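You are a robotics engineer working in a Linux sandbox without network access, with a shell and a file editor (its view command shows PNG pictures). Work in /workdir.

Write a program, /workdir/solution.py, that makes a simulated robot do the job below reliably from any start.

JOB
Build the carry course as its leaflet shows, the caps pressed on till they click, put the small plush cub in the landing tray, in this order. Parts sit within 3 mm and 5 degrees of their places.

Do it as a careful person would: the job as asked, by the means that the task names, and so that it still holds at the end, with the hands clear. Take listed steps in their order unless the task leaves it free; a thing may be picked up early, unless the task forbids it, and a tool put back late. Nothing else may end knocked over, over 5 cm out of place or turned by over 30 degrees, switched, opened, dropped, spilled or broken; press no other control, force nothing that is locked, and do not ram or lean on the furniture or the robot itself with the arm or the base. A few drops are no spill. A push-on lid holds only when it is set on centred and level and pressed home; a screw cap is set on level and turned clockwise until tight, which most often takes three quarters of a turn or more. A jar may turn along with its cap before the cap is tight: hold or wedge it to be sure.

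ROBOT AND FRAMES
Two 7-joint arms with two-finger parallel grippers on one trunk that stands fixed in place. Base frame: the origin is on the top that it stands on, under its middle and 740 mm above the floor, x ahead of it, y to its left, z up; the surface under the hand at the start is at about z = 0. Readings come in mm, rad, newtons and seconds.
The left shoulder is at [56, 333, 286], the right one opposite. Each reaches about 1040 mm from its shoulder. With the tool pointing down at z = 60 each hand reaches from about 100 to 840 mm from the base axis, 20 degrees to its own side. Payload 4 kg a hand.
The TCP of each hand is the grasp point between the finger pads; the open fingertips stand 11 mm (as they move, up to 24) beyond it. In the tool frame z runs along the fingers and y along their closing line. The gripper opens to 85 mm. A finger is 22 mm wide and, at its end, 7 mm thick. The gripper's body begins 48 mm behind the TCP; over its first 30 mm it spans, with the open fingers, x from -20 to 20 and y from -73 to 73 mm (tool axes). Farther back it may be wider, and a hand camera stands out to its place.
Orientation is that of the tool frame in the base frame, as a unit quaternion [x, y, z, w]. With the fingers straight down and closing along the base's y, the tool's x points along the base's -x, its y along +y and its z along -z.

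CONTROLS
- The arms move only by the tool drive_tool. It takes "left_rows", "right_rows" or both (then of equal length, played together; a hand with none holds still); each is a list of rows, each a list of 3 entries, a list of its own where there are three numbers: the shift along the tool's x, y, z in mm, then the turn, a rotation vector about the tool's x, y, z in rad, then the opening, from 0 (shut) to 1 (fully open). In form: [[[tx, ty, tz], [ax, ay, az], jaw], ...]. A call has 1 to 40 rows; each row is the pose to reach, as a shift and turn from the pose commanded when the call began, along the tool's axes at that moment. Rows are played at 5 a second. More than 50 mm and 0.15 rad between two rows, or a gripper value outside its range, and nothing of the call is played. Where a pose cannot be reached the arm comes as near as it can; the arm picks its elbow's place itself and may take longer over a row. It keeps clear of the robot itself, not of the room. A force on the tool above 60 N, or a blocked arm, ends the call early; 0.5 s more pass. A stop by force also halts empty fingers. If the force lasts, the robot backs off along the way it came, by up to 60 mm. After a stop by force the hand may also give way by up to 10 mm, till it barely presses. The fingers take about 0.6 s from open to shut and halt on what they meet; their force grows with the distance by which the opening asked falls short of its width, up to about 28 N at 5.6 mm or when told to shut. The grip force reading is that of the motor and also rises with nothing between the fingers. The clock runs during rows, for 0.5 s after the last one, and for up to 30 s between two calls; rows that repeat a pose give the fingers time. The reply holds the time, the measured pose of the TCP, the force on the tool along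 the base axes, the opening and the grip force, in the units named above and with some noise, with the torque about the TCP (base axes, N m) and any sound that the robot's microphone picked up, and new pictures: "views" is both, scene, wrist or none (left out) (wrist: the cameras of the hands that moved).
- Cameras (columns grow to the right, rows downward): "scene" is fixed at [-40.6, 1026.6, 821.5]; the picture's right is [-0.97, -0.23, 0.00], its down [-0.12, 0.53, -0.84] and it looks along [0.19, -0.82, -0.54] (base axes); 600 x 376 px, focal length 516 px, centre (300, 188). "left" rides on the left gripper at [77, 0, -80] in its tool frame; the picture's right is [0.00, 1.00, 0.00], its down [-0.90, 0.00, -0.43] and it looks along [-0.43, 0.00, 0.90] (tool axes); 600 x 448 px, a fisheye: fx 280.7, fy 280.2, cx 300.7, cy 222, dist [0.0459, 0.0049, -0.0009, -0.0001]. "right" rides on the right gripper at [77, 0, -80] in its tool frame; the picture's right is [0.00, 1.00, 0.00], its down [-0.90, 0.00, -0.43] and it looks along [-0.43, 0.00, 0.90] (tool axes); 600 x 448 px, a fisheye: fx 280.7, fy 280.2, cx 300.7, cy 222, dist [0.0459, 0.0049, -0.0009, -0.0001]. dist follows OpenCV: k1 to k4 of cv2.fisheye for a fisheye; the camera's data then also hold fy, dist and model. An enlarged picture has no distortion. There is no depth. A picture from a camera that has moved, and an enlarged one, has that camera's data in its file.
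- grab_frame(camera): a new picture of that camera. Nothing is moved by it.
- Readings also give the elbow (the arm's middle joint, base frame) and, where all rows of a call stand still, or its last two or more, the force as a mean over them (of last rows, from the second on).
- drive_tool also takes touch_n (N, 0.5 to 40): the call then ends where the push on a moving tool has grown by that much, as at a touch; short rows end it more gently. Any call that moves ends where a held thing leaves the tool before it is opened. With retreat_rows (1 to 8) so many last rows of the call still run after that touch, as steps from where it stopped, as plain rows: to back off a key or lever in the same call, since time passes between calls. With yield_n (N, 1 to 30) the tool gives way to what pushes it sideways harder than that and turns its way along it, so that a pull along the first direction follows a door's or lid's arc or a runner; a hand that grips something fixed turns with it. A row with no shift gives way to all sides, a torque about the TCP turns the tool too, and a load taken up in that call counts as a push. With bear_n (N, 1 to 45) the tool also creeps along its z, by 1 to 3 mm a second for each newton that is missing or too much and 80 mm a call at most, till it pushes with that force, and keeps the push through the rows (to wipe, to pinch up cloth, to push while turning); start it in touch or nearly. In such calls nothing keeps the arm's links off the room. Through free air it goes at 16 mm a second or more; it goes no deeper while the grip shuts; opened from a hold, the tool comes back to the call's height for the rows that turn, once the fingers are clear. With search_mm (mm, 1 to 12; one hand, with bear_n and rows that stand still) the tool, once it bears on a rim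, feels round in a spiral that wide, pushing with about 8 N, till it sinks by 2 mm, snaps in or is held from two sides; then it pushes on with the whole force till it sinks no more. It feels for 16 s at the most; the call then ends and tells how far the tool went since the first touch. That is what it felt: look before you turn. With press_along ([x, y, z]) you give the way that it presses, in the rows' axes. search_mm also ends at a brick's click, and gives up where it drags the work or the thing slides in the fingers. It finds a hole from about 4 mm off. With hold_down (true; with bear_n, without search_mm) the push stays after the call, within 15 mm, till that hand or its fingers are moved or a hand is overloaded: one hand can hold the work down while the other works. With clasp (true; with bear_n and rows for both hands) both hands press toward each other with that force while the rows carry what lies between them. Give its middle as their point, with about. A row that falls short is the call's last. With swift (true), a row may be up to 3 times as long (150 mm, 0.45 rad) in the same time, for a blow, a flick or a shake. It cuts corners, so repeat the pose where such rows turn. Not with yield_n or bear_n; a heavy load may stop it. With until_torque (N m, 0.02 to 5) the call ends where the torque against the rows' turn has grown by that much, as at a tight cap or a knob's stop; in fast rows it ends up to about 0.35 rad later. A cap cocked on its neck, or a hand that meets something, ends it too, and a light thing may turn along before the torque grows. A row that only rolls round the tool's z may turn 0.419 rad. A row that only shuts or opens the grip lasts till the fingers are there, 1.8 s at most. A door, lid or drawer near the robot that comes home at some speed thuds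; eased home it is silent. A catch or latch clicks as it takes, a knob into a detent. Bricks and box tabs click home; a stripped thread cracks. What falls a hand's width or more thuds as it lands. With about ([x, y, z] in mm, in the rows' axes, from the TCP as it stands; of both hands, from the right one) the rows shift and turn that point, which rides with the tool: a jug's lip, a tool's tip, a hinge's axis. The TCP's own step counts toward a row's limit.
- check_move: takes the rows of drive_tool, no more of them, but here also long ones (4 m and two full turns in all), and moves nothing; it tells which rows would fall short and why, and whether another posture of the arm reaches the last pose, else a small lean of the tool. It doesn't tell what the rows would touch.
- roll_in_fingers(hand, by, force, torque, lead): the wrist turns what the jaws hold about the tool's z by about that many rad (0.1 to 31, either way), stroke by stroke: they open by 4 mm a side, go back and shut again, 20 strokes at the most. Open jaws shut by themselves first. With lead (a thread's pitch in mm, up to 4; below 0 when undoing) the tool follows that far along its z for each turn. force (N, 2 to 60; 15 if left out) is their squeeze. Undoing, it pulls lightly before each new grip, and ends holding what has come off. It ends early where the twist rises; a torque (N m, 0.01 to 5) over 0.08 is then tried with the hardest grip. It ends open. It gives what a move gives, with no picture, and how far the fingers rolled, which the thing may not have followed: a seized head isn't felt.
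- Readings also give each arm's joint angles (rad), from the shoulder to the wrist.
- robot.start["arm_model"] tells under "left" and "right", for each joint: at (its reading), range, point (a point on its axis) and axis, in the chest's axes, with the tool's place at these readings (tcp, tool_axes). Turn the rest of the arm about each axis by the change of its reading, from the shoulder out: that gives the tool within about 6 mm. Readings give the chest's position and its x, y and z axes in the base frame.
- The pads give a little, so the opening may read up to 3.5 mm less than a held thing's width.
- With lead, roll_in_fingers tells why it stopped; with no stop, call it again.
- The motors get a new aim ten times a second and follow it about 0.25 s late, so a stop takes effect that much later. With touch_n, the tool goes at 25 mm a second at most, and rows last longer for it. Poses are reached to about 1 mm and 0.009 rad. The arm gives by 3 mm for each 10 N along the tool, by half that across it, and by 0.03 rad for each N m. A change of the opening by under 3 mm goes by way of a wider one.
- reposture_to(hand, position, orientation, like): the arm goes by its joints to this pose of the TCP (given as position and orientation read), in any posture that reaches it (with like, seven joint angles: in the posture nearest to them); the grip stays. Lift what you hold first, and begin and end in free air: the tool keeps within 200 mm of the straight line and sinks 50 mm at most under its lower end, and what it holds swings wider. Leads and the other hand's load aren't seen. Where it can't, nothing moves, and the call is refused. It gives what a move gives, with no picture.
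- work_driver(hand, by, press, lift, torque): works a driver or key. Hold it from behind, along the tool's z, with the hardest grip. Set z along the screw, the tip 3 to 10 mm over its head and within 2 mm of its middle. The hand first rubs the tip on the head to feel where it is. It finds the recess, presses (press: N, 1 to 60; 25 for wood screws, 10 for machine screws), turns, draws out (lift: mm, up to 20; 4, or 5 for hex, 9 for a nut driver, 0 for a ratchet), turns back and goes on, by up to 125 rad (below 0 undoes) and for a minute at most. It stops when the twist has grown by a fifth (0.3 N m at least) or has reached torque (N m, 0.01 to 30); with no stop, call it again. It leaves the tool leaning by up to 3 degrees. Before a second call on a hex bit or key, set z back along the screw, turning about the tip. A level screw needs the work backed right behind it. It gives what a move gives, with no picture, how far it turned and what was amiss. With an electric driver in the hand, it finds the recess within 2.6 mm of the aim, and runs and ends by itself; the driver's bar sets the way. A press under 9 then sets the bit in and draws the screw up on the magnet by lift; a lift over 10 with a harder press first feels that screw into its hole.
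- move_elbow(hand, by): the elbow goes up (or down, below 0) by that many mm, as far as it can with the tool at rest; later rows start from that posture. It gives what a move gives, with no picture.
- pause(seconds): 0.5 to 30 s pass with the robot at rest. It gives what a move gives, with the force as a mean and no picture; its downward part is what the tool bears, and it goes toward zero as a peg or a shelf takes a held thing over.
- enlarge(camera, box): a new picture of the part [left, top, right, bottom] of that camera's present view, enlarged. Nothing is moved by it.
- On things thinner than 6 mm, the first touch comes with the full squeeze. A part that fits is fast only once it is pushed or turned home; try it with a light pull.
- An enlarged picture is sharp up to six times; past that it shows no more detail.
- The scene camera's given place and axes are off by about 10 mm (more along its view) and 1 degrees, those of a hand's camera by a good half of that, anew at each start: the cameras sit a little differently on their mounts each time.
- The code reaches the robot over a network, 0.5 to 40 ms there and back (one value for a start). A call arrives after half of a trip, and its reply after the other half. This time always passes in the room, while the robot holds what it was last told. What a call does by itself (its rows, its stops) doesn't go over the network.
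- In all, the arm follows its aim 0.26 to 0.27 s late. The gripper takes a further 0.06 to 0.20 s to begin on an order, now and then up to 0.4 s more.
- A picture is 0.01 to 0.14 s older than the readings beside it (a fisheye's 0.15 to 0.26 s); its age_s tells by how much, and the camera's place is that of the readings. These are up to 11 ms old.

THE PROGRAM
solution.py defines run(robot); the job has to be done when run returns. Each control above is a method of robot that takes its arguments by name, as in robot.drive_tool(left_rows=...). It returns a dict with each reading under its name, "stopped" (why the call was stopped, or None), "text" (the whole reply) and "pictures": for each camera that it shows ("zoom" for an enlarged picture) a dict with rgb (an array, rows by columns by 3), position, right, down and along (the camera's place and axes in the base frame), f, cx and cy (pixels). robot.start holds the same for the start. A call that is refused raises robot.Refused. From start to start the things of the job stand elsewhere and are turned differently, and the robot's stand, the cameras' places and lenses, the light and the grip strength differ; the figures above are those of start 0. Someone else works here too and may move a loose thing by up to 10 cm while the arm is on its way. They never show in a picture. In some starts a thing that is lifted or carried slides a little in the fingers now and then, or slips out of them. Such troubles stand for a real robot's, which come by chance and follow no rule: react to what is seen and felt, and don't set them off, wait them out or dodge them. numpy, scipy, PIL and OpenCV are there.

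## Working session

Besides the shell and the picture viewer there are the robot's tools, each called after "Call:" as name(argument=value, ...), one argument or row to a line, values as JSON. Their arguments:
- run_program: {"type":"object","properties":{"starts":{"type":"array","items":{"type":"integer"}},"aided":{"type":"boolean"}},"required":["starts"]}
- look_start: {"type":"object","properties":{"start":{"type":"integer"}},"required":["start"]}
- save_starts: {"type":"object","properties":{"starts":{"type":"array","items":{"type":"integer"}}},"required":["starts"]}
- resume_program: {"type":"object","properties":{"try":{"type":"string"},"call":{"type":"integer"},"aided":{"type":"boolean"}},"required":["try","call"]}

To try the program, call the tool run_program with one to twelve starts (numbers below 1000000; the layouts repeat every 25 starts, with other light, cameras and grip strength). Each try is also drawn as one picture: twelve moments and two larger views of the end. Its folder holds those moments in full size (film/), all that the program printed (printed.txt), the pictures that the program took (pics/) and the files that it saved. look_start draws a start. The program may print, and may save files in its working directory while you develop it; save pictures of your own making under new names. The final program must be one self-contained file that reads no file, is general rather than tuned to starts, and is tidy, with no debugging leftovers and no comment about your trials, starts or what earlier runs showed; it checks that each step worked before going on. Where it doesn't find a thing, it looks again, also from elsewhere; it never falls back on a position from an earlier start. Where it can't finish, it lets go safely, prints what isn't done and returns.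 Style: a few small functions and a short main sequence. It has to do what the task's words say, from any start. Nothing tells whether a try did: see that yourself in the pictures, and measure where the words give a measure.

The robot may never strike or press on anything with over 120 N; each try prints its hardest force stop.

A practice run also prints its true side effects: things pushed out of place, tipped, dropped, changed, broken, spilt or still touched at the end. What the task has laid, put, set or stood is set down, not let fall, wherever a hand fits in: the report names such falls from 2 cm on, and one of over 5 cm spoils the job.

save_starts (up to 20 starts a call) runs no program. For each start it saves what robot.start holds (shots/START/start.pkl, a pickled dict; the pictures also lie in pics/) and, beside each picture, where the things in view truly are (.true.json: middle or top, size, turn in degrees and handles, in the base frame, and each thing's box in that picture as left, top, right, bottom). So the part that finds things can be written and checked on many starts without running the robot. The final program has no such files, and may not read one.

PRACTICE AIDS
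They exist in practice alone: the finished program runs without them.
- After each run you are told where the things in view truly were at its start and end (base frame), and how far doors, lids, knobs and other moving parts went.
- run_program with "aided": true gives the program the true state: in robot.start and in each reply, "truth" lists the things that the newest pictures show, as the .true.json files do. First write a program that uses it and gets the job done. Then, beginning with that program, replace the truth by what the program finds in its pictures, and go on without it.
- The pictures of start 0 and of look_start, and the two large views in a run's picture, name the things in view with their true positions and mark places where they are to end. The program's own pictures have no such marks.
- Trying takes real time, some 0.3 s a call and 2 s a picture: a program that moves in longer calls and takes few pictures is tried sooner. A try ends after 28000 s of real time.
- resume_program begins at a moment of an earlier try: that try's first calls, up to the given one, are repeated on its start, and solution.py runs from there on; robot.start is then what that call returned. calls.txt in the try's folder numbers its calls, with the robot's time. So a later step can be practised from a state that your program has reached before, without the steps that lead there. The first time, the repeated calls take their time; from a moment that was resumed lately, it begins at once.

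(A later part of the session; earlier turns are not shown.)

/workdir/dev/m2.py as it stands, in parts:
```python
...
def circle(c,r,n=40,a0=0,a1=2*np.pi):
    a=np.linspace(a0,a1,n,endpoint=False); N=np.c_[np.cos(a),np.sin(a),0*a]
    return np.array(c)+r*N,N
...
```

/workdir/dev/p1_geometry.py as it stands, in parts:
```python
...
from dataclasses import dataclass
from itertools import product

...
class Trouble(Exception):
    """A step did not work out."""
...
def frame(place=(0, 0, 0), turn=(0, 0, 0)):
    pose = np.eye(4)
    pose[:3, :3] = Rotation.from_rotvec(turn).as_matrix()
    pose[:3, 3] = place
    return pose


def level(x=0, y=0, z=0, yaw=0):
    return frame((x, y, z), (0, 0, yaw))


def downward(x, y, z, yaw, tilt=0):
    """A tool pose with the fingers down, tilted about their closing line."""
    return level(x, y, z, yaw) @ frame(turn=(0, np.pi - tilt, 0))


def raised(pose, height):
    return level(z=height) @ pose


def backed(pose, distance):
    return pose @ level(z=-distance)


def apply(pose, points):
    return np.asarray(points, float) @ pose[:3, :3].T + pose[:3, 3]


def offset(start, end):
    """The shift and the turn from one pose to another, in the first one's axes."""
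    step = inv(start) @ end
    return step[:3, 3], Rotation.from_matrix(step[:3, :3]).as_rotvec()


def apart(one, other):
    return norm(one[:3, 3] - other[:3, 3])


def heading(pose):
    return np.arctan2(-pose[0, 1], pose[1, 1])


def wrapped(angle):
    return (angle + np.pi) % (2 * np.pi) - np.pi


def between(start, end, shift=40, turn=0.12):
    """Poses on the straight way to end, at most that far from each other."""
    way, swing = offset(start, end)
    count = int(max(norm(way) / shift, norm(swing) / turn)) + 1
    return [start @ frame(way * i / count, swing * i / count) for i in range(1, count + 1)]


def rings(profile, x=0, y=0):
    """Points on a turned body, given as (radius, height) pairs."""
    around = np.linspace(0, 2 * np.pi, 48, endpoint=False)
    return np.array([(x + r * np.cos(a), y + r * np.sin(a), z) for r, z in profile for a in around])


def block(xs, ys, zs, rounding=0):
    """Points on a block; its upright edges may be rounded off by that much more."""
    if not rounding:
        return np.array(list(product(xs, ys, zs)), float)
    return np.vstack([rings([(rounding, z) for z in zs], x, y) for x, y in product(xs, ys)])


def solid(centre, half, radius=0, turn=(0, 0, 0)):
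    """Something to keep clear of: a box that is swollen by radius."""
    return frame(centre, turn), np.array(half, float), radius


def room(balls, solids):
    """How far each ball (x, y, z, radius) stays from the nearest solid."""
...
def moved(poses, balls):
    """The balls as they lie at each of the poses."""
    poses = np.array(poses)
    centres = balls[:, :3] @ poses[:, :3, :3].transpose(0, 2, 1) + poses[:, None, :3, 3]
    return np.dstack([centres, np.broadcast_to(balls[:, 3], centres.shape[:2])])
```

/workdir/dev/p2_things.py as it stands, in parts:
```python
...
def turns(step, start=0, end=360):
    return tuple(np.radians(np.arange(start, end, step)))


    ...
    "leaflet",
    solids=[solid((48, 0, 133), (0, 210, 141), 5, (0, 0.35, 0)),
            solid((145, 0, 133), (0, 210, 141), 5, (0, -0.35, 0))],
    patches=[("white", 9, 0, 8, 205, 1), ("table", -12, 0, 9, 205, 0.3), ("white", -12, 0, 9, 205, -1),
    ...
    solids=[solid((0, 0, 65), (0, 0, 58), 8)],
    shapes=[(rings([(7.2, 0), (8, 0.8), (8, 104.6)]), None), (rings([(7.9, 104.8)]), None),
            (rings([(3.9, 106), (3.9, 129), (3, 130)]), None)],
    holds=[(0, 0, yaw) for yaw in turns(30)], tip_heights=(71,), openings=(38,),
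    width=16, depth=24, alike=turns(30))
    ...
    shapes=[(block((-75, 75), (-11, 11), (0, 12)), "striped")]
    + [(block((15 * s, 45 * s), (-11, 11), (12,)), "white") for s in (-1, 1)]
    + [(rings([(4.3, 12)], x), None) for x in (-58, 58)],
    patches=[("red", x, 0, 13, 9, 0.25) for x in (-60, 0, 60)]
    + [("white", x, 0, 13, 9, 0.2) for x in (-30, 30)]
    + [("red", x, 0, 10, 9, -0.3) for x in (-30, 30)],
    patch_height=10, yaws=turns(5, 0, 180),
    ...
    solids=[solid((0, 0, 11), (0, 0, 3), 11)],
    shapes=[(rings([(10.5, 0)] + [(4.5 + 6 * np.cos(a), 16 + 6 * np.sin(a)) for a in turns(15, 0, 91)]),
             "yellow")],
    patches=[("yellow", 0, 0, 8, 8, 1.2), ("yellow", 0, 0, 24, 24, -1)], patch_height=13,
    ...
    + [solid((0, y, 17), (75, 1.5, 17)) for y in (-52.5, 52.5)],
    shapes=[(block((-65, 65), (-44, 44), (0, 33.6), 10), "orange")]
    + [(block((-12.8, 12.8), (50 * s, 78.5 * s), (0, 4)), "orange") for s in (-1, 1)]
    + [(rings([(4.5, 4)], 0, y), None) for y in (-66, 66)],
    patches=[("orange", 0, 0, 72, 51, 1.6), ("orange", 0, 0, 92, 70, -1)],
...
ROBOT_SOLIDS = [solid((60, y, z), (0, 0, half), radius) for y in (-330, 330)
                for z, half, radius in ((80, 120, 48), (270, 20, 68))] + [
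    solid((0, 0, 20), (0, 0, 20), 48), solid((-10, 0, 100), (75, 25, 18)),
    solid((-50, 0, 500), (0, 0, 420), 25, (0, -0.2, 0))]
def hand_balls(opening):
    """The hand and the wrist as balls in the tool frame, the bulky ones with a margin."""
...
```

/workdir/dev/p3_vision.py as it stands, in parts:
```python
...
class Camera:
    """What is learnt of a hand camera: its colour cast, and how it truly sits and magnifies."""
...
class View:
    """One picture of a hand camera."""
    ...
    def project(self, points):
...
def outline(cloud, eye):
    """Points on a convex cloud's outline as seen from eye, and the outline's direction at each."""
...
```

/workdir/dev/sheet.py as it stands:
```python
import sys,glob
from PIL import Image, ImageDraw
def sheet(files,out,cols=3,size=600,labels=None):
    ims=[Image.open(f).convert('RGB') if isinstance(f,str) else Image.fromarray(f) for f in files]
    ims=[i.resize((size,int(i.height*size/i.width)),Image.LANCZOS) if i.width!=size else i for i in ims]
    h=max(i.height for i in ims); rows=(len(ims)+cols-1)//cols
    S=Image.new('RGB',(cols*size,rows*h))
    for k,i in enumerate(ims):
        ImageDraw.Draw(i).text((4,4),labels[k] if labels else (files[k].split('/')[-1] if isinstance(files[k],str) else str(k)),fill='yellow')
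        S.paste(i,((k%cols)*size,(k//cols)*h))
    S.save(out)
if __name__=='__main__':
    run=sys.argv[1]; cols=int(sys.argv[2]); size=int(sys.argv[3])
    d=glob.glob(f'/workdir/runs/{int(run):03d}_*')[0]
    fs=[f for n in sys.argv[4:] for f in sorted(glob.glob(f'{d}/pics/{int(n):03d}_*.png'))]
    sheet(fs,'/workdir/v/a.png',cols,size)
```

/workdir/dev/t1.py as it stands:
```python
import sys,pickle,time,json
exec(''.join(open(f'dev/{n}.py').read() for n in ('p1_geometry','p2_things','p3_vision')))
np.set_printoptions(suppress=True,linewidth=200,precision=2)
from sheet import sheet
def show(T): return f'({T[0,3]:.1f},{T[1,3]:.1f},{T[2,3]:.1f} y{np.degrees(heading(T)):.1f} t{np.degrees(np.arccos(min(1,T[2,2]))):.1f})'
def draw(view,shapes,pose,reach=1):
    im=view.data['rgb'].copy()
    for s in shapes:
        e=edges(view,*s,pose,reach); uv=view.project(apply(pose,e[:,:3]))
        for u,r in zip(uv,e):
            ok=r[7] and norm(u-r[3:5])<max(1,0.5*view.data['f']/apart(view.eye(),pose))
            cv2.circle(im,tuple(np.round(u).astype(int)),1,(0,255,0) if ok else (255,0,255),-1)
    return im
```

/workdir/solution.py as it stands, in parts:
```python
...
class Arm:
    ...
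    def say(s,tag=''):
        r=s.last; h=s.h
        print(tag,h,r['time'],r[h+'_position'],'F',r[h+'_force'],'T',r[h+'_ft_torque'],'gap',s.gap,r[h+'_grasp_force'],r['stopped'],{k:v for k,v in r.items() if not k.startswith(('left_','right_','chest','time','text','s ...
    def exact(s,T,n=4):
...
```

```bash
cd /workdir && cat runs/004_start0/printed.txt | cut -c1-200 | head -24; cat > dev/fk.py <<'E'
exec(open('dev/t1.py').read())
from scipy.optimize import least_squares
d=pickle.load(open('shots/0/start.pkl','rb'))
def fk(side,q,pts=False):
    m=d['arm_model'][side]; T=np.eye(4); P=[]
    for a,p,ax,qi in zip(m['at'],m['point'],m['axis'],q):
        P.append(apply(T,p)+(0,0,286))
        T=T@frame(p)@frame(turn=np.array(ax)/norm(ax)*(qi-a))@frame(-np.array(p))
    E=np.eye(4); E[:3,:3]=Rotation.from_matrix(np.array(m['tool_axes']).T).as_matrix(); E[:3,3]=m['tcp']
    return (raised(T@E,286),np.array(P)) if pts else raised(T@E,286)
def ik(side,T,q0):
    def f(x):
        q=np.r_[x[:2],0,x[2:]]; s,w=offset(fk(side,q),T); return np.r_[s,300*w]
    r=least_squares(f,np.r_[q0[:2],q0[3:]]); return np.r_[r.x[:2],0,r.x[2:]],norm(r.fun)
if __name__=='__main__':
  for side,sg in (('left',-1),('right',1)):
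    for az in (-45,0,45):
      for yaw in (-60,0,60):
        a=np.radians(az); T=downward(60+330*np.cos(a),-sg*330+330*np.sin(a),330,np.radians(yaw))
        q,e=ik(side,T,[sg*a,0.3,0,1.4,0,1.4,1.5]); print(side,az,yaw,wrapped(q),round(e,2))
E
python3 dev/fk.py 2>&1 || PYTHONPATH=$PYTHONPATH:dev python3 dev/fk.py
```

```text
right err [-1.4 -2.1  0.8] [0.006 0.    0.   ] None [1.175, -0.276, 1.182, 1.957, 0.26, 1.302, 3.065]
left err [-1.1  0.3 -0.4] [ 0.004 -0.002  0.   ] None [0.106, 0.543, -1.178, 1.688, 0.525, 1.276, 1.745]
   pause [-0.6  0.4  0.6] [ 0.    -0.002  0.   ] [0.5, 1.0, 0.7]
   pause [-0.6  0.4  0.6] [ 0.    -0.002  0.   ] [-0.8, 0.5, 0.6]
   pause [-0.6  0.4  0.6] [ 0.    -0.002  0.   ] [-0.1, 0.4, -0.4]
left err [ 0.3  0.4 -0.9] [ 0.    -0.002  0.   ] None [0.101, 0.545, -1.18, 1.689, 0.525, 1.269, 1.749]
   pause [ 0.3  0.3 -0.8] [ 0.    -0.002  0.   ] [0.1, 1.1, -0.3]
left err [-1.3 -0.5  0.3] [0.002 0.    0.   ] None [0.251, 0.688, -1.026, 1.812, 0.679, 1.045, 1.597]
   pause [-1.2 -0.4  0.2] [0.    0.008 0.   ] [-0.4, -0.1, 0.3]
   pause [-1.2 -0.5  0.3] [0.    0.008 0.   ] [0.1, 0.4, -0.1]
   pause [-1.2 -0.5  0.3] [0.    0.008 0.   ] [-0.7, -0.3, 0.5]
left err [ 0.9 -0.   0.3] [0.002 0.    0.   ] None [0.25, 0.689, -1.026, 1.808, 0.681, 1.047, 1.602]
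   pause [ 0.8 -0.   0.2] [0.002 0.    0.   ] [-0.5, 0.3, -0.6]
left err [-0.4 -0.9  0.8] [-0.004 -0.005 -0.   ] None [0.028, 0.869, -1.396, 1.911, 0.932, 1.22, 2.78]
   pause [-0.5 -1.   0.7] [-0.003 -0.003 -0.   ] [0.2, -0.1, 0.1]
left err [ 0.3  0.5 -0.7] [-0.003 -0.003 -0.   ] None [0.026, 0.871, -1.393, 1.913, 0.934, 1.218, 2.78]
   pause [ 0.2  0.4 -0.6] [-0.003 -0.003 -0.   ] [0.3, -0.9, 0.5]
left err [-0.1 -0.2 -0.6] [0.006 0.002 0.003] None [0.543, 0.606, -0.635, 1.703, 0.421, 0.979, 0.407]
   pause [-0.1  0.  -0.5] [0.006 0.002 0.   ] [0.1, -0.1, -0.1]
left err [-0.3  0.2 -0.6] [-0.004  0.002  0.   ] None [0.536, 0.6, -0.639, 1.714, 0.421, 0.965, 0.41]
   pause [-0.2  0.  -0.5] [-0.004  0.002  0.   ] [-0.9, -0.7, -0.2]
left err [0.4 0.1 0.4] [ 0.001 -0.003 -0.004] None [0.754, 0.548, -0.675, 2.119, 1.138, 0.86, 0.901]
   pause [ 0.4 -0.1  0.3] [ 0.002 -0.001 -0.002] [0.1, 0.5, 0.0]
left err [ 0.4 -0.1  0.3] [ 0.002 -0.001 -0.002] None [0.754, 0.548, -0.677, 2.117, 1.136, 0.86, 0.902]
left -45 -60 [ 0.78  0.05  0.    1.73 -0.    1.36 -2.88] 0.0
left -45 0 [ 0.78  0.05  0.    1.73 -0.    1.36  2.36] 0.0
left -45 60 [ 0.78  0.05  0.    1.73 -0.    1.36  1.31] 0.0
left 0 -60 [-0.    0.05  0.    1.73 -0.    1.36 -2.09] 0.0
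left 0 0 [-0.    0.05  0.    1.73 -0.    1.36 -3.14] 0.0
left 0 60 [-0.    0.05  0.    1.73 -0.    1.36  2.1 ] 0.0
left 45 -60 [-0.79  0.05  0.    1.73 -0.    1.36 -1.3 ] 0.0
left 45 0 [-0.79  0.05  0.    1.73 -0.    1.36 -2.35] 0.0
left 45 60 [-0.79  0.05  0.    1.73 -0.    1.36  2.88] 0.0
right -45 -60 [-0.79  0.05  0.    1.73  0.    1.36  2.88] 0.0
right -45 0 [-0.79  0.05  0.    1.73  0.    1.36 -2.35] 0.0
right -45 60 [-0.79  0.05  0.    1.73  0.    1.36 -1.31] 0.0
right 0 -60 [-0.    0.05  0.    1.73  0.    1.36  2.1 ] 0.0
right 0 0 [-0.    0.05  0.    1.73  0.    1.36 -3.14] 0.0
right 0 60 [-0.    0.05  0.    1.73  0.    1.36 -2.09] 0.0
right 45 -60 [0.78 0.05 0.   1.73 0.   1.36 1.31] 0.0
right 45 0 [0.78 0.05 0.   1.73 0.   1.36 2.36] 0.0
right 45 60 [ 0.78  0.05  0.    1.73  0.    1.36 -2.88] 0.0
```

```bash
cd /workdir && python3 - <<'E'
s=open('dev/p2_things.py').read()
def rep(a,b):
    global s
    assert a in s,a
    s=s.replace(a,b)
rep('''    shapes=[(rings([(7.2, 0), (8, 0.8), (8, 104.6)]), None), (rings([(7.9, 104.8)]), None),
            (rings([(3.9, 106), (3.9, 129), (3, 130)]), None)],''','''    shapes=[(rings([(7.2, 0), (8, 0.8), (8, 105.2)]), None), (rings([(7.9, 105.4)]), None),
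            (rings([(3.95, 106), (3.95, 129), (3, 130)]), None)],''')
rep('''block((15 * s, 45 * s), (-11, 11), (12,))''','''block((14 * s, 40 * s), (-11, 11), (12,))''')
rep('''rings([(4.3, 12)], x)''','''rings([(4.5, 12)], x)''')
rep('''    patches=[("red", x, 0, 13, 9, 0.25) for x in (-60, 0, 60)]
    + [("white", x, 0, 13, 9, 0.2) for x in (-30, 30)]
    + [("red", x, 0, 10, 9, -0.3) for x in (-30, 30)],''','''    patches=[("red", x, 0, 13, 9, 0.25) for x in (-57, 0, 57)]
    + [("white", x, 0, 11, 9, 0.2) for x in (-27, 27)]
    + [("red", x, 0, 9, 9, -0.3) for x in (-27, 27)],''')
rep('''    shapes=[(rings([(10.5, 0)] + [(4.5 + 6 * np.cos(a), 16 + 6 * np.sin(a)) for a in turns(15, 0, 91)]),
             "yellow")],''','''    shapes=[(rings([(10.5, 0)] + [(0.8 + 9.7 * np.cos(a), 12.3 + 10 * np.sin(a)) for a in turns(15, 0, 91)]),
             "yellow")],''')
rep('(0, 33.6), 10)','(0, 33.2), 10)')
rep('block((-12.8, 12.8)','block((-13, 13)')
rep('rings([(4.5, 4)], 0, y)','rings([(4.6, 4)], 0, y)')
rep('''    solids=[solid((48, 0, 133), (0, 210, 141), 5, (0, 0.35, 0)),
            solid((145, 0, 133), (0, 210, 141), 5, (0, -0.35, 0))],''','''    solids=[solid((48, 0, 133), (0, 225, 141), 5, (0, 0.35, 0)),
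            solid((145, 0, 133), (0, 225, 141), 5, (0, -0.35, 0))],''')
rep("tip_heights=(71,), openings=(38,)","tip_heights=(72,), openings=(38,)")
open('dev/p2_things.py','w').write(s)
E
cat > dev/p4_arm.py <<'E'
# ---------------------------------------------------------------------------- moving

WIDE_OPEN = 85
MARGIN = 22         # room that the hand keeps on its way


class Arm:
    """One arm with its hand, its camera and what it holds."""

    def __init__(self, robot, side):
        self.robot, self.side, self.camera = robot, side, Camera()
        self.sign = 1 if side == "left" else -1
        self.shoulder = np.array([60, 330 * self.sign, 286])
        self.opening, self.board = WIDE_OPEN, None
        self.held = self.grip = None        # the thing in the hand, and the tool's pose on it
        self.read(robot.start)
        self.aim = self.pose
        self.sample = robot.start["pictures"][side]
        self.mount = inv(self.pose) @ View(self.sample, self.camera).given

    def read(self, reply):
        turn = Rotation.from_quat(reply[f"{self.side}_orientation"]).as_rotvec()
        self.pose = frame(reply[f"{self.side}_position"], turn)
        self.gap = reply[f"{self.side}_finger_gap"]
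        self.roll = self.sign * reply[f"{self.side}_joint angles"][6]

    def rows(self, poses):
        rows, last = [], np.zeros(3)
        for pose in poses:
            shift, turn = offset(self.aim, pose)
            if norm(turn - last) > np.pi:
                turn *= 1 - 2 * np.pi / norm(turn)
            rows.append([shift.tolist(), turn.tolist(), self.opening / WIDE_OPEN])
            last = turn
        return {f"{self.side}_rows": rows}

    def can_follow(self, poses):
        picked = np.unique(np.linspace(0, len(poses) - 1, 40).round().astype(int))
        try:
            text = self.robot.check_move(**self.rows([poses[i] for i in picked]))["text"]
        except self.robot.Refused as refusal:
            note("check refused", refusal)  #D
            return False
        if "fall short" in text: note("check", text)  #D
        return "fall short" not in text

    def drive(self, poses, **options):
        """Go through the poses and give the last reply; only a touch that was asked for may stop it."""
        for first in range(0, len(poses), 18):
            some = poses[first:first + 18]
            reply = self.robot.drive_tool(**self.rows(some), **options)
            self.read(reply)
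            astray = apart(self.pose, some[-1]) > 15
            self.aim = self.pose if reply["stopped"] or astray or "bear_n" in options else some[-1]
            if self.held and self.gap < self.held.kind.width / 2:
                name, self.held = self.held.kind.name, None
                raise Trouble(f"the {name} is not in the fingers")
            if reply["stopped"] and options:
                break
            if reply["stopped"] or (astray and not options):
                raise Trouble(f"the {self.side} arm did not get through: {reply['stopped']}")
        return reply

    def move(self, pose, step=20, **options):
        return self.drive(between(self.aim, pose, step), **options)

    def settle(self, pose):
        """Move to a pose, and make up for what the arm falls short by."""
        self.drive(between(self.aim, pose, 10) + [pose])
        for _ in range(3):
            miss = pose[:2, 3] - self.pose[:2, 3]
            if norm(miss) < 0.6:
                break
            self.drive([level(*0.7 * miss) @ self.aim] * 2)

    def set_opening(self, opening):
        self.held, self.opening = None, opening
        self.drive([self.aim])

    def look(self, points=None):
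        """A picture taken at rest: the whole view, or enlarged round the points."""
        self.drive([self.aim] * 3)
        if points is None:
            return View(self.robot.grab_frame(camera=self.side)["pictures"][self.side], self.camera)
        pixels = View(self.sample, self.camera, self.pose @ self.mount).project(points)
        low, high = pixels.min(0), pixels.max(0)
        half = np.clip((high - low).max() / 2 + 20, 55, 200)
        middle = np.clip((low + high) / 2, half, np.array(self.sample["rgb"].shape[1::-1]) - half)
        box = [int(value) for value in (*(middle - half), *(middle + half))]
        return View(self.robot.enlarge(camera=self.side, box=box)["pictures"]["zoom"], self.camera)

    def balls(self):
        """The hand and its load as balls in the tool frame."""
        if not self.held:
            return hand_balls(self.opening)
        return loaded_balls(self.held.kind, self.grip)

    def azimuth(self, pose):
        """The direction from the shoulder; behind the column it is counted round the outer side."""
        x, y, _ = pose[:3, 3] - self.shoulder
        return wrapped(np.arctan2(y, x) - self.sign * 0.8) + self.sign * 0.8

    def roll_at(self, pose):
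        """The last joint's angle at that pose with the elbow up, mirrored for the right arm."""
        return wrapped(np.pi + self.azimuth(backed(pose, 310)) - heading(pose))

    def slack(self, poses):
        """How far the poses keep from the near and the far end of the arm's reach."""
        stretch = norm(np.array(poses)[:, :3] @ (0, 0, -310, 1) - self.shoulder, axis=1)
        return min(stretch.min() - 250, 722 - stretch.max())

    def swing(self, start, end, roll):
        """Poses round the arm's column from start to end, turning the way that the wrist can."""
        ends = np.array([(norm(pose[:2, 3] - self.shoulder[:2]), self.azimuth(pose), pose[2, 3])
                         for pose in (start, end)])
        change = ends[1] - ends[0]
        yaw = roll + change[1] - wrapped(roll + change[1] - heading(end) + heading(start))
        rest = offset(start, level(yaw=-yaw) @ end)[1]
        count = int(max(norm(change * (1, ends[:, 0].max(), 1)) / 40, (abs(yaw) + norm(rest)) / 0.13)) + 1
        poses = []
        for share in np.arange(1, count + 1) / count:
            radius, azimuth, height = ends[0] + share * change
            poses.append(level(yaw=share * yaw) @ start @ frame(turn=share * rest))
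            poses[-1][:3, 3] = (self.shoulder[0] + radius * np.cos(azimuth),
                                self.shoulder[1] + radius * np.sin(azimuth), height)
        return poses

    def routes(self, start, end, roll, balls, solids):
        """Clear ways up from start, round the column and down to end; the lowest first."""
        solids = solids + [TABLE_TOP]
        least = min(MARGIN, room(moved([start, end], balls), solids).min()) - 3
        for height in (0, *range(int(min(start[2, 3], end[2, 3])) + 35, 420, 35)):
            first, last = (raised(pose, max(0, height - pose[2, 3])) for pose in (start, end))
            up, across, down = between(start, first), self.swing(first, last, roll), between(last, end)
            if (self.slack(up + across + down) > 0 and room(moved(across, balls), solids).min() > MARGIN
                    and room(moved(up + down, balls), solids).min() > least):
                yield up + across + down

    def travel(self, end, solids):
        for route in islice(self.routes(self.aim, end, self.roll, self.balls(), solids), 4):
            if self.can_follow(route):
                return self.drive(route)
        raise Trouble(f"the {self.side} arm finds no clear way")

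    def go_high(self, pose):
        """Rise above everything and go to a high pose, with the elbow up."""
        if apart(self.pose, pose) < 5:
            return
        if self.slack([raised(self.aim, pose[2, 3] - self.aim[2, 3])]) < 0:
            self.move(backed(self.aim, 60))
        self.aim = self.pose
        while self.aim[2, 3] < pose[2, 3] - 15:
            rise = raised(self.aim, min(160, pose[2, 3] - self.aim[2, 3]))
            self.move(rise, 40)
        self.opening = WIDE_OPEN
        self.drive([self.aim])
        like = [-self.sign * self.azimuth(pose), 0.2, 0, 1.6, 0, 1.3, self.sign * self.roll_at(pose)]
        self.read(self.robot.reposture_to(hand=self.side, position=pose[:3, 3].tolist(), like=like,
                                          orientation=Rotation.from_matrix(pose[:3, :3]).as_quat().tolist()))
        self.aim = pose


E
cat > dev/dbg.py <<'E'
def show(T): return f'({T[0,3]:.1f},{T[1,3]:.1f},{T[2,3]:.1f} y{np.degrees(heading(T)):.1f} t{np.degrees(np.arccos(np.clip(abs(T[2,2]),0,1))):.1f})'
CALLS=[0,0.0]
def note(*a):
    print(f'[{CALLS[0]} {CALLS[1]:.0f}s]',*[show(x) if isinstance(x,np.ndarray) and x.shape==(4,4) else (np.round(x,2).tolist() if isinstance(x,(np.ndarray,float,np.floating)) else x) for x in a])
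class Spy:
    def __init__(s,r): s.r=r; s.start=r.start; s.Refused=r.Refused; s.old={}
    def __getattr__(s,name):
        def call(**kw):
            CALLS[0]+=1
            r=getattr(s.r,name)(**kw)
            CALLS[1]=r.get('time',CALLS[1])
            h=kw.get('hand') or ('left' if 'left_rows' in kw else 'right')
            if name in('reposture_to','move_elbow') or (name=='drive_tool' and (r['stopped'] or len(kw)>1 or r.get('heard'))):
                note('  ',name[:5],h,{k:v for k,v in kw.items() if k in('touch_n','bear_n','search_mm')},r[h+'_position'],'F',r[h+'_force'],'gap',r[h+'_finger_gap'],'q',np.array(r[h+'_joint angles']),(r['stopped'] or '')[:110],r.get('heard',''))
            return r
        return call
E
cat > dev/x4.py <<'E'
TABLE_TOP = solid((300, 0, -6), (2000, 2000, 20))
def run(robot):
    robot=Spy(robot)
    L,R=Arm(robot,'left'),Arm(robot,'right')
    note(L.pose,R.pose,robot.start['left_joint angles'],robot.start['right_joint angles'])
    R.go_high(downward(330,-430,350,np.pi)); R.look()
    for p in ((400,150,np.pi),(250,130,np.pi),(330,450,np.pi),(200,600,np.pi*1.25)):
        L.go_high(downward(p[0],p[1],350,p[2])); note(L.pose); L.look()
    for p in ((330,-150,np.pi),(200,60,np.pi*0.8),(330,-430,np.pi)):
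        R.go_high(downward(p[0],p[1],350,p[2])); note(R.pose); R.look()
    for a in (L,R):
        a.go_high(downward(330,a.sign*200,350,np.pi))
        for dy in (0,-1.4,1.4):
            T=downward(320,0,150,0); T=downward(320,0,150,a.azimuth(T)+np.pi+dy)
            a.travel(T,ROBOT_SOLIDS); note(a.pose,a.roll,a.roll_at(T)); a.look(block((250,390),(-70,70),(16,)))
        a.go_high(downward(330,a.sign*430,350,np.pi))
    L.set_opening(0); note(L.gap); L.look()
E
sed -i 's/from itertools import product/from itertools import islice, product/' dev/p1_geometry.py
cat dev/p1_geometry.py dev/p2_things.py dev/p3_vision.py dev/p4_arm.py dev/dbg.py dev/x4.py > solution.py; python3 -c "import solution"
```

```text
(no output)
```

Call:
run_program(
  starts=[6,12],
)

```text
start 6: the program ran to its end; ended at 110 s after 74 calls; force stops 0; side effects: none; picture: runs/007_start6/film.png
truly, at the start (base frame, mm): hurdle post middle [400.0, 322.0, 69.0], turned -90.0 degrees; hurdle post middle [400.0, 258.0, 69.0], turned -90.0 degrees; striped crossbar middle [230.0, 329.0, 6.0], turned -174.0 degrees; landing tray middle [282.0, -353.0, 17.0], turned -170.0 degrees; post cap middle [324.0, 256.0, 11.0], turned 72.0 degrees; post cap middle [361.0, 401.0, 11.0], turned -53.0 degrees; small plush cub middle [320.0, 122.0, 36.0]; landing tray top [282.0, -353.0, 4.0], turned -170.0 degrees; course leaflet middle [578.0, -33.0, 133.0], turned -97.0 degrees; black lab book middle [630.0, 340.0, 7.0], turned -87.0 degrees
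truly, at the end (base frame, mm): hurdle post middle [400.0, 322.0, 69.0], turned -90.0 degrees; hurdle post middle [400.0, 258.0, 69.0], turned -90.0 degrees; striped crossbar middle [230.0, 329.0, 6.0], turned -174.0 degrees; landing tray middle [282.0, -353.0, 17.0], turned -170.0 degrees; post cap middle [324.0, 256.0, 11.0], turned 72.0 degrees; post cap middle [361.0, 401.0, 11.0], turned -53.0 degrees; small plush cub middle [320.0, 122.0, 36.0]; landing tray top [282.0, -353.0, 4.0], turned -170.0 degrees
[0 0s] (418.8,346.8,338.9 y-0.0 t0.1) (375.8,-19.1,288.0 y0.0 t0.1) [2.025, -0.644, 1.356, 1.658, 0.628, 1.628, 2.463] [0.74, 0.342, -0.047, 1.503, 0.016, 1.297, 2.353]
[3 8s]    repos right {} [329.8, -430.0, 350.3] F [1.0, 1.1, -0.3] gap 85.1 q [-0.55, -0.05, -0.18, 1.77, -0.01, 1.42, 0.38]  
[7 19s]    repos left {} [400.2, 149.8, 350.4] F [0.3, 0.9, 0.1] gap 85.1 q [0.53, 0.18, 0.06, 1.52, -0.01, 1.45, -0.47]  
[7 19s] (400.2,149.8,350.4 y179.8 t0.3)
[11 23s]    repos left {} [249.9, 130.3, 350.4] F [-0.4, 0.7, -0.3] gap 85.1 q [0.56, -0.08, -0.22, 1.79, -0.02, 1.43, -0.78]  
[11 23s] (249.9,130.3,350.4 y180.0 t0.1)
[15 29s]    repos left {} [329.9, 450.4, 350.0] F [0.0, -0.3, 0.2] gap 85.1 q [-0.55, -0.03, -0.12, 1.75, -0.0, 1.42, 0.43]  
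[15 29s] (329.9,450.4,350.0 y-180.0 t0.1)
[19 33s]    repos left {} [200.1, 599.8, 349.8] F [-0.4, -0.1, -0.1] gap 85.1 q [-0.86, -0.02, 0.24, 1.74, 0.0, 1.42, 0.3]  
[19 33s] (200.1,599.8,349.8 y-134.7 t0.2)
[23 38s]    repos right {} [329.6, -149.7, 349.9] F [-0.7, 0.2, -0.9] gap 85.1 q [0.33, 0.04, -0.27, 1.68, 0.01, 1.42, -0.6]  
[23 38s] (329.6,-149.7,349.9 y-179.8 t0.0)
[27 44s]    repos right {} [199.9, 59.8, 350.0] F [1.8, -1.2, 0.3] gap 85.1 q [1.18, 0.25, -0.06, 1.43, 0.02, 1.47, -1.87]  
[27 44s] (199.9,59.8,350.0 y144.0 t0.2)
[31 53s]    repos right {} [329.6, -430.0, 350.1] F [-0.6, 0.6, -0.2] gap 85.1 q [-0.46, -0.05, -0.09, 1.77, -0.01, 1.42, 0.37]  
[31 53s] (329.6,-430.0,350.1 y179.8 t0.3)
[35 59s]    repos left {} [330.0, 199.9, 349.9] F [-0.2, -0.7, 0.5] gap 85.1 q [-0.08, -0.02, -0.5, 1.74, -0.01, 1.42, -0.43]  
[37 61s] (318.7,-1.2,151.2 y128.3 t0.1) -0.39 0.0
[41 66s] (319.9,0.6,149.8 y47.9 t0.2) 0.75 1.4
[46 73s] (320.0,0.3,150.3 y-151.3 t0.2) -1.56 -1.4
[52 83s]    repos left {} [329.8, 430.3, 350.0] F [-0.6, 0.9, 0.3] gap 85.1 q [-0.52, -0.05, -0.15, 1.77, -0.01, 1.42, 0.37]  
[54 87s]    repos right {} [330.1, -199.2, 350.3] F [-0.1, -0.5, -0.3] gap 85.1 q [-0.06, -0.01, -0.5, 1.73, -0.0, 1.42, -0.43]  
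[56 89s] (320.6,0.3,149.4 y-128.2 t0.1) 0.39 0.0
[60 94s] (320.2,0.1,149.9 y151.5 t0.3) 1.56 1.4
[65 101s] (319.4,-0.3,150.2 y-48.0 t0.1) -0.76 -1.4
[71 108s]    repos right {} [329.7, -430.3, 349.9] F [0.1, 0.5, 0.8] gap 85.1 q [-0.64, -0.05, -0.26, 1.77, -0.02, 1.42, 0.38]  
[72 109s] 0.0

start 12: the program ran to its end; ended at 111 s after 74 calls; force stops 0; side effects: none; picture: runs/007_start12/film.png
truly, at the start (base frame, mm): hurdle post middle [400.0, 322.0, 69.0], turned -90.0 degrees; hurdle post middle [400.0, 258.0, 69.0], turned -90.0 degrees; striped crossbar middle [210.0, 343.0, 6.0], turned 27.0 degrees; landing tray middle [351.0, -377.0, 17.0], turned 162.0 degrees; post cap middle [104.0, 143.0, 11.0], turned -42.0 degrees; post cap middle [440.0, 154.0, 11.0], turned -42.0 degrees; small plush cub middle [320.0, 122.0, 36.0]; landing tray top [351.0, -377.0, 4.0], turned 162.0 degrees; course leaflet middle [645.0, -45.0, 133.0], turned -92.0 degrees; black lab book middle [630.0, 340.0, 7.0], turned -87.0 degrees
truly, at the end (base frame, mm): hurdle post middle [400.0, 322.0, 69.0], turned -90.0 degrees; hurdle post middle [400.0, 258.0, 69.0], turned -90.0 degrees; striped crossbar middle [210.0, 343.0, 6.0], turned 27.0 degrees; landing tray middle [351.0, -377.0, 17.0], turned 162.0 degrees; post cap middle [104.0, 143.0, 11.0], turned -42.0 degrees; post cap middle [440.0, 154.0, 11.0], turned -42.0 degrees; small plush cub middle [320.0, 122.0, 36.0]; landing tray top [351.0, -377.0, 4.0], turned 162.0 degrees
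[0 0s] (412.8,402.5,340.0 y-0.0 t0.0) (536.9,-83.5,287.1 y-0.0 t0.0) [0.543, 0.14, 0.876, 1.646, -0.11, 1.405, -2.794] [0.215, 0.62, -0.511, 1.133, 0.29, 1.457, 2.463]
[3 9s]    repos right {} [330.1, -430.4, 350.0] F [-1.0, 0.6, 0.0] gap 85.1 q [-0.48, -0.05, -0.12, 1.77, -0.0, 1.42, 0.36]  
[7 18s]    repos left {} [400.4, 149.7, 349.9] F [-0.6, 1.2, -0.6] gap 85.2 q [0.51, 0.18, 0.02, 1.52, 0.0, 1.44, -0.49]  
[7 18s] (400.4,149.7,349.9 y-179.8 t0.4)
[11 21s]    repos left {} [249.8, 130.1, 350.5] F [0.5, -0.3, 0.7] gap 85.2 q [0.65, -0.08, -0.13, 1.79, -0.01, 1.43, -0.79]  
[11 21s] (249.8,130.1,350.5 y-179.9 t0.3)
[15 28s]    repos left {} [330.2, 450.0, 349.8] F [-0.1, 0.8, -0.3] gap 85.2 q [-0.43, -0.03, -0.0, 1.75, -0.0, 1.42, 0.42]  
[15 28s] (330.2,450.0,349.8 y-179.8 t0.3)
[19 32s]    repos left {} [199.8, 600.0, 349.7] F [0.2, -0.1, 0.1] gap 85.2 q [-0.75, -0.02, 0.34, 1.74, 0.0, 1.42, 0.3]  
[19 32s] (199.8,600.0,349.7 y-135.0 t0.2)
[23 38s]    repos right {} [330.2, -149.4, 350.0] F [-0.7, 0.8, 0.3] gap 85.1 q [0.42, 0.04, -0.17, 1.68, 0.01, 1.43, -0.6]  
[23 38s] (330.2,-149.4,350.0 y-180.0 t0.3)
[27 44s]    repos right {} [199.2, 60.3, 349.7] F [0.1, 0.4, 0.1] gap 85.1 q [1.22, 0.25, -0.01, 1.43, 0.0, 1.47, -1.85]  
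[27 44s] (199.2,60.3,349.7 y144.1 t0.2)
[31 53s]    repos right {} [330.2, -430.0, 349.8] F [0.5, -0.2, -0.3] gap 85.1 q [-0.46, -0.05, -0.09, 1.77, -0.01, 1.42, 0.37]  
[31 53s] (330.2,-430.0,349.8 y-180.0 t0.2)
[35 58s]    repos left {} [329.6, 199.5, 349.9] F [0.6, 0.7, -0.5] gap 85.2 q [0.02, -0.02, -0.42, 1.74, -0.01, 1.42, -0.43]  
[37 61s] (322.1,-0.9,150.8 y128.2 t0.1) -0.34 0.0
[41 65s] (319.9,-0.2,149.6 y48.0 t0.1) 0.81 1.4
[46 72s] (321.6,0.1,150.8 y-151.8 t0.2) -1.52 -1.4
[52 83s]    repos left {} [330.0, 429.9, 350.4] F [0.4, 0.0, 0.2] gap 85.2 q [-0.55, -0.05, -0.18, 1.77, -0.01, 1.42, 0.37]  
[54 87s]    repos right {} [330.0, -199.9, 350.3] F [0.2, 0.2, 0.6] gap 85.1 q [-0.07, -0.02, -0.5, 1.73, -0.01, 1.42, -0.43]  
[56 89s] (321.7,-1.2,149.2 y-128.2 t0.1) 0.38 0.0
[60 94s] (319.8,0.3,150.0 y151.5 t0.1) 1.56 1.4
[65 101s] (319.9,-1.5,149.6 y-48.2 t0.1) -0.76 -1.4
[71 108s]    repos right {} [329.6, -430.4, 350.3] F [-0.4, 0.4, -0.2] gap 85.1 q [-0.62, -0.05, -0.24, 1.76, -0.01, 1.43, 0.38]  
[72 110s] 0.1
```

```bash
cd /workdir; ls runs runs/007_start12/pics | tr '\n' ' '; python3 - <<'E'
import sys,glob; sys.path.insert(0,'dev')
from sheet import sheet
fs=[f for f in sorted(glob.glob('runs/007_start12/pics/*.png')) if '000_' not in f]
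sheet(fs[:9],'v/a.png',3,600)
sheet(fs[9:],'v/b.png',3,500)
E
```

```text
runs: 002_start0 003_start0 004_start0 005_start0 006_start9 007_start12 007_start6  runs/007_start12/pics: 000_left.json 000_left.png 000_right.json 000_right.png 000_scene.json 000_scene.png 006_right.json 006_right.png 011_left.json 011_left.png 015_left.json 015_left.png 021_left.json 021_left.png 025_left.json 025_left.png 030_right.json 030_right.png 036_right.json 036_right.png 041_right.json 041_right.png 048_zoom.json 048_zoom.png 053_zoom.json 053_zoom.png 059_zoom.json 059_zoom.png 072_zoom.json 072_zoom.png 077_zoom.json 077_zoom.png 083_zoom.json 083_zoom.png 091_left.json 091_left.png 
```

View /workdir/v/a.png

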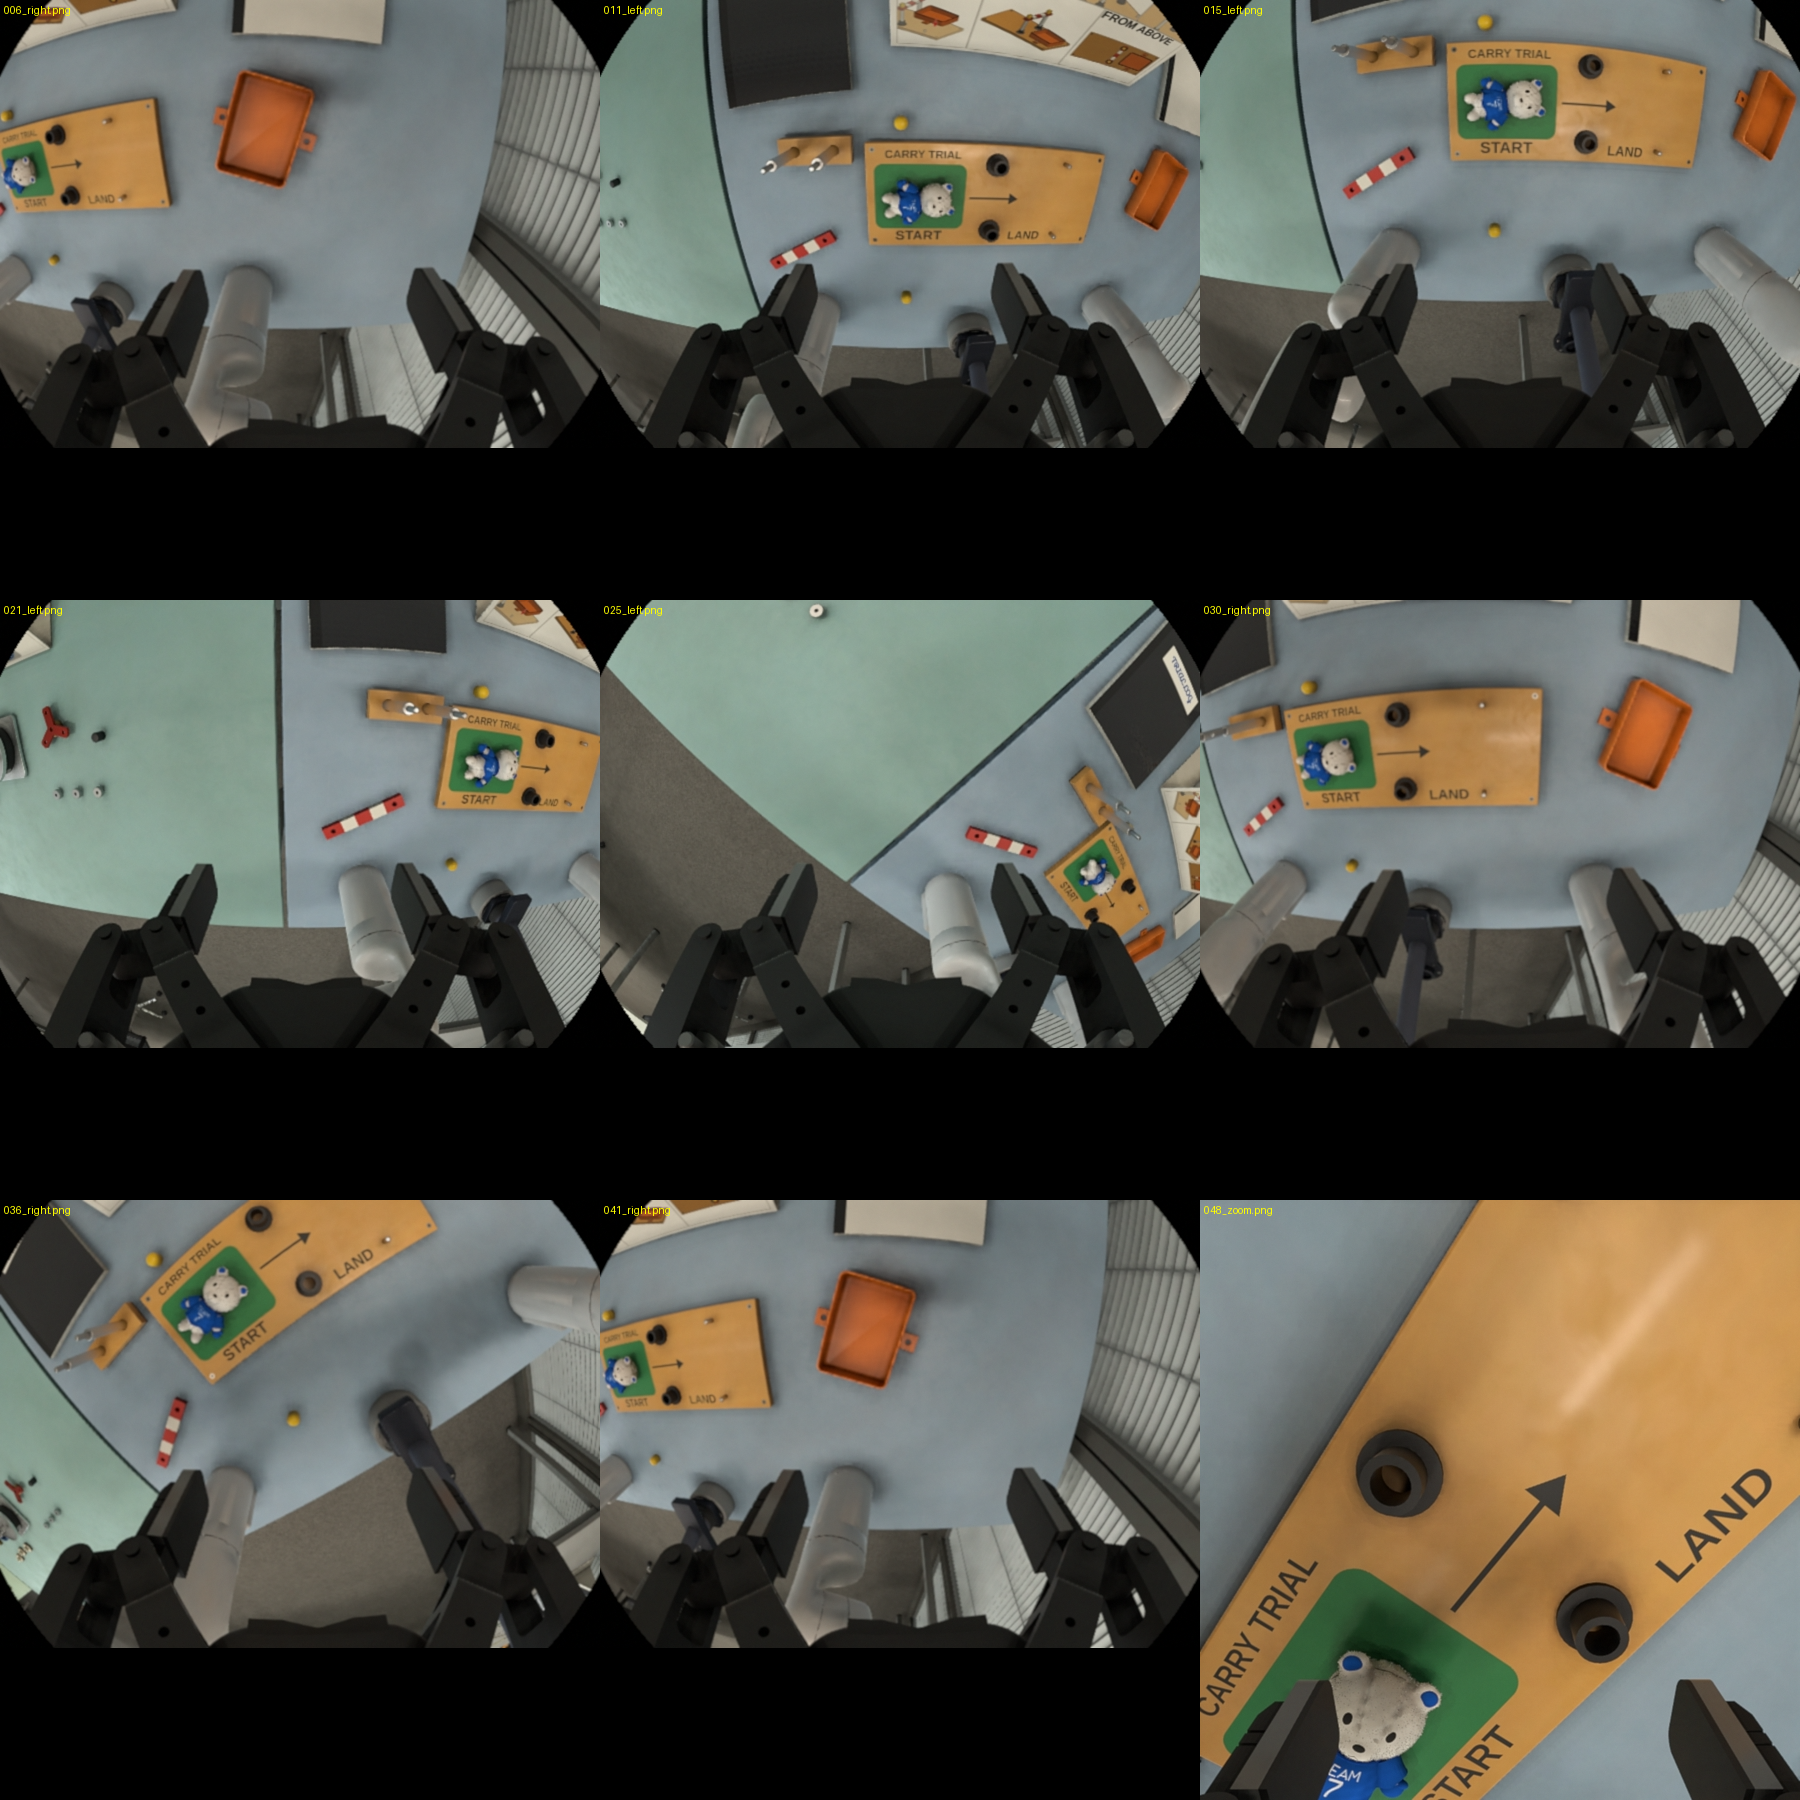

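```bash
cd /workdir && cat runs/007_start12/pics/036_right.json; cat runs/007_start12/pics/048_zoom.json; cat >> dev/t1.py <<'E'

from PIL import Image
import glob
def load(run,n,cam=None):
    d=glob.glob(f'/workdir/runs/{run}*')[0]
    f=glob.glob(f'{d}/pics/{n:03d}_*.json'); f=[x for x in f if 'true' not in x][0]
    j=json.load(open(f)); j=j.get('camera',j) if isinstance(j.get('camera'),dict) else j
    p={k:(np.array(v) if isinstance(v,list) else v) for k,v in j.items()}; p['rgb']=np.array(Image.open(f[:-4]+'png').convert('RGB'))
    return View(p,cam or Camera())
E
cat > /tmp/a.py <<'E'
exec(open('dev/t1.py').read())
ims=[]
for n in (11,15,21,30,36,6):
    v=load('007_start12',n); im=cv2.resize(v.data['rgb'],None,fx=4,fy=4,interpolation=cv2.INTER_CUBIC)
    for pose,half,r in ROBOT_SOLIDS:
        c=block(*[(-h,h) for h in half])
        sph=np.array([(np.cos(a)*np.cos(b),np.sin(a)*np.cos(b),np.sin(b)) for a in turns(20) for b in turns(20,-80,90)])*r
        cloud=apply(pose,(c[:,None]+sph).reshape(-1,3))
        pts,_=outline(cloud,v.eye()[:3,3])
        for u in v.project(pts): cv2.circle(im,tuple(np.round(u*4+1.5).astype(int)),2,(255,255,0),-1)
    u=v.project(np.array([[0,0,90.]]))[0]*4; x,y=int(np.clip(u[0],300,2100)),int(np.clip(u[1],300,1490))
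    ims.append(im[y-300:y+300,x-300:x+300])
sheet(ims,'v/a.png',3,600)
E
PYTHONPATH=$PYTHONPATH:dev python3 /tmp/a.py
```

```text
{"position": [262.4, 15.9, 429.4], "right": [-0.5864, -0.81, 0.0045], "down": [-0.7303, 0.531, 0.4298], "along": [-0.3504, 0.2488, -0.9029], "f": 280.7, "cx": 300.7, "cy": 222.0, "fy": 280.2, "dist": [0.0459, 0.0049, -0.0009, -0.0001], "model": "fisheye", "age_s": 0.209}{"position": [369.6, -61.3, 230.1], "right": [-0.7858, -0.6185, 0.0026], "down": [-0.5572, 0.7099, 0.4308], "along": [-0.2683, 0.337, -0.9025], "f": 509.9, "cx": 296.4, "cy": 400.9, "age_s": 0.221}
```

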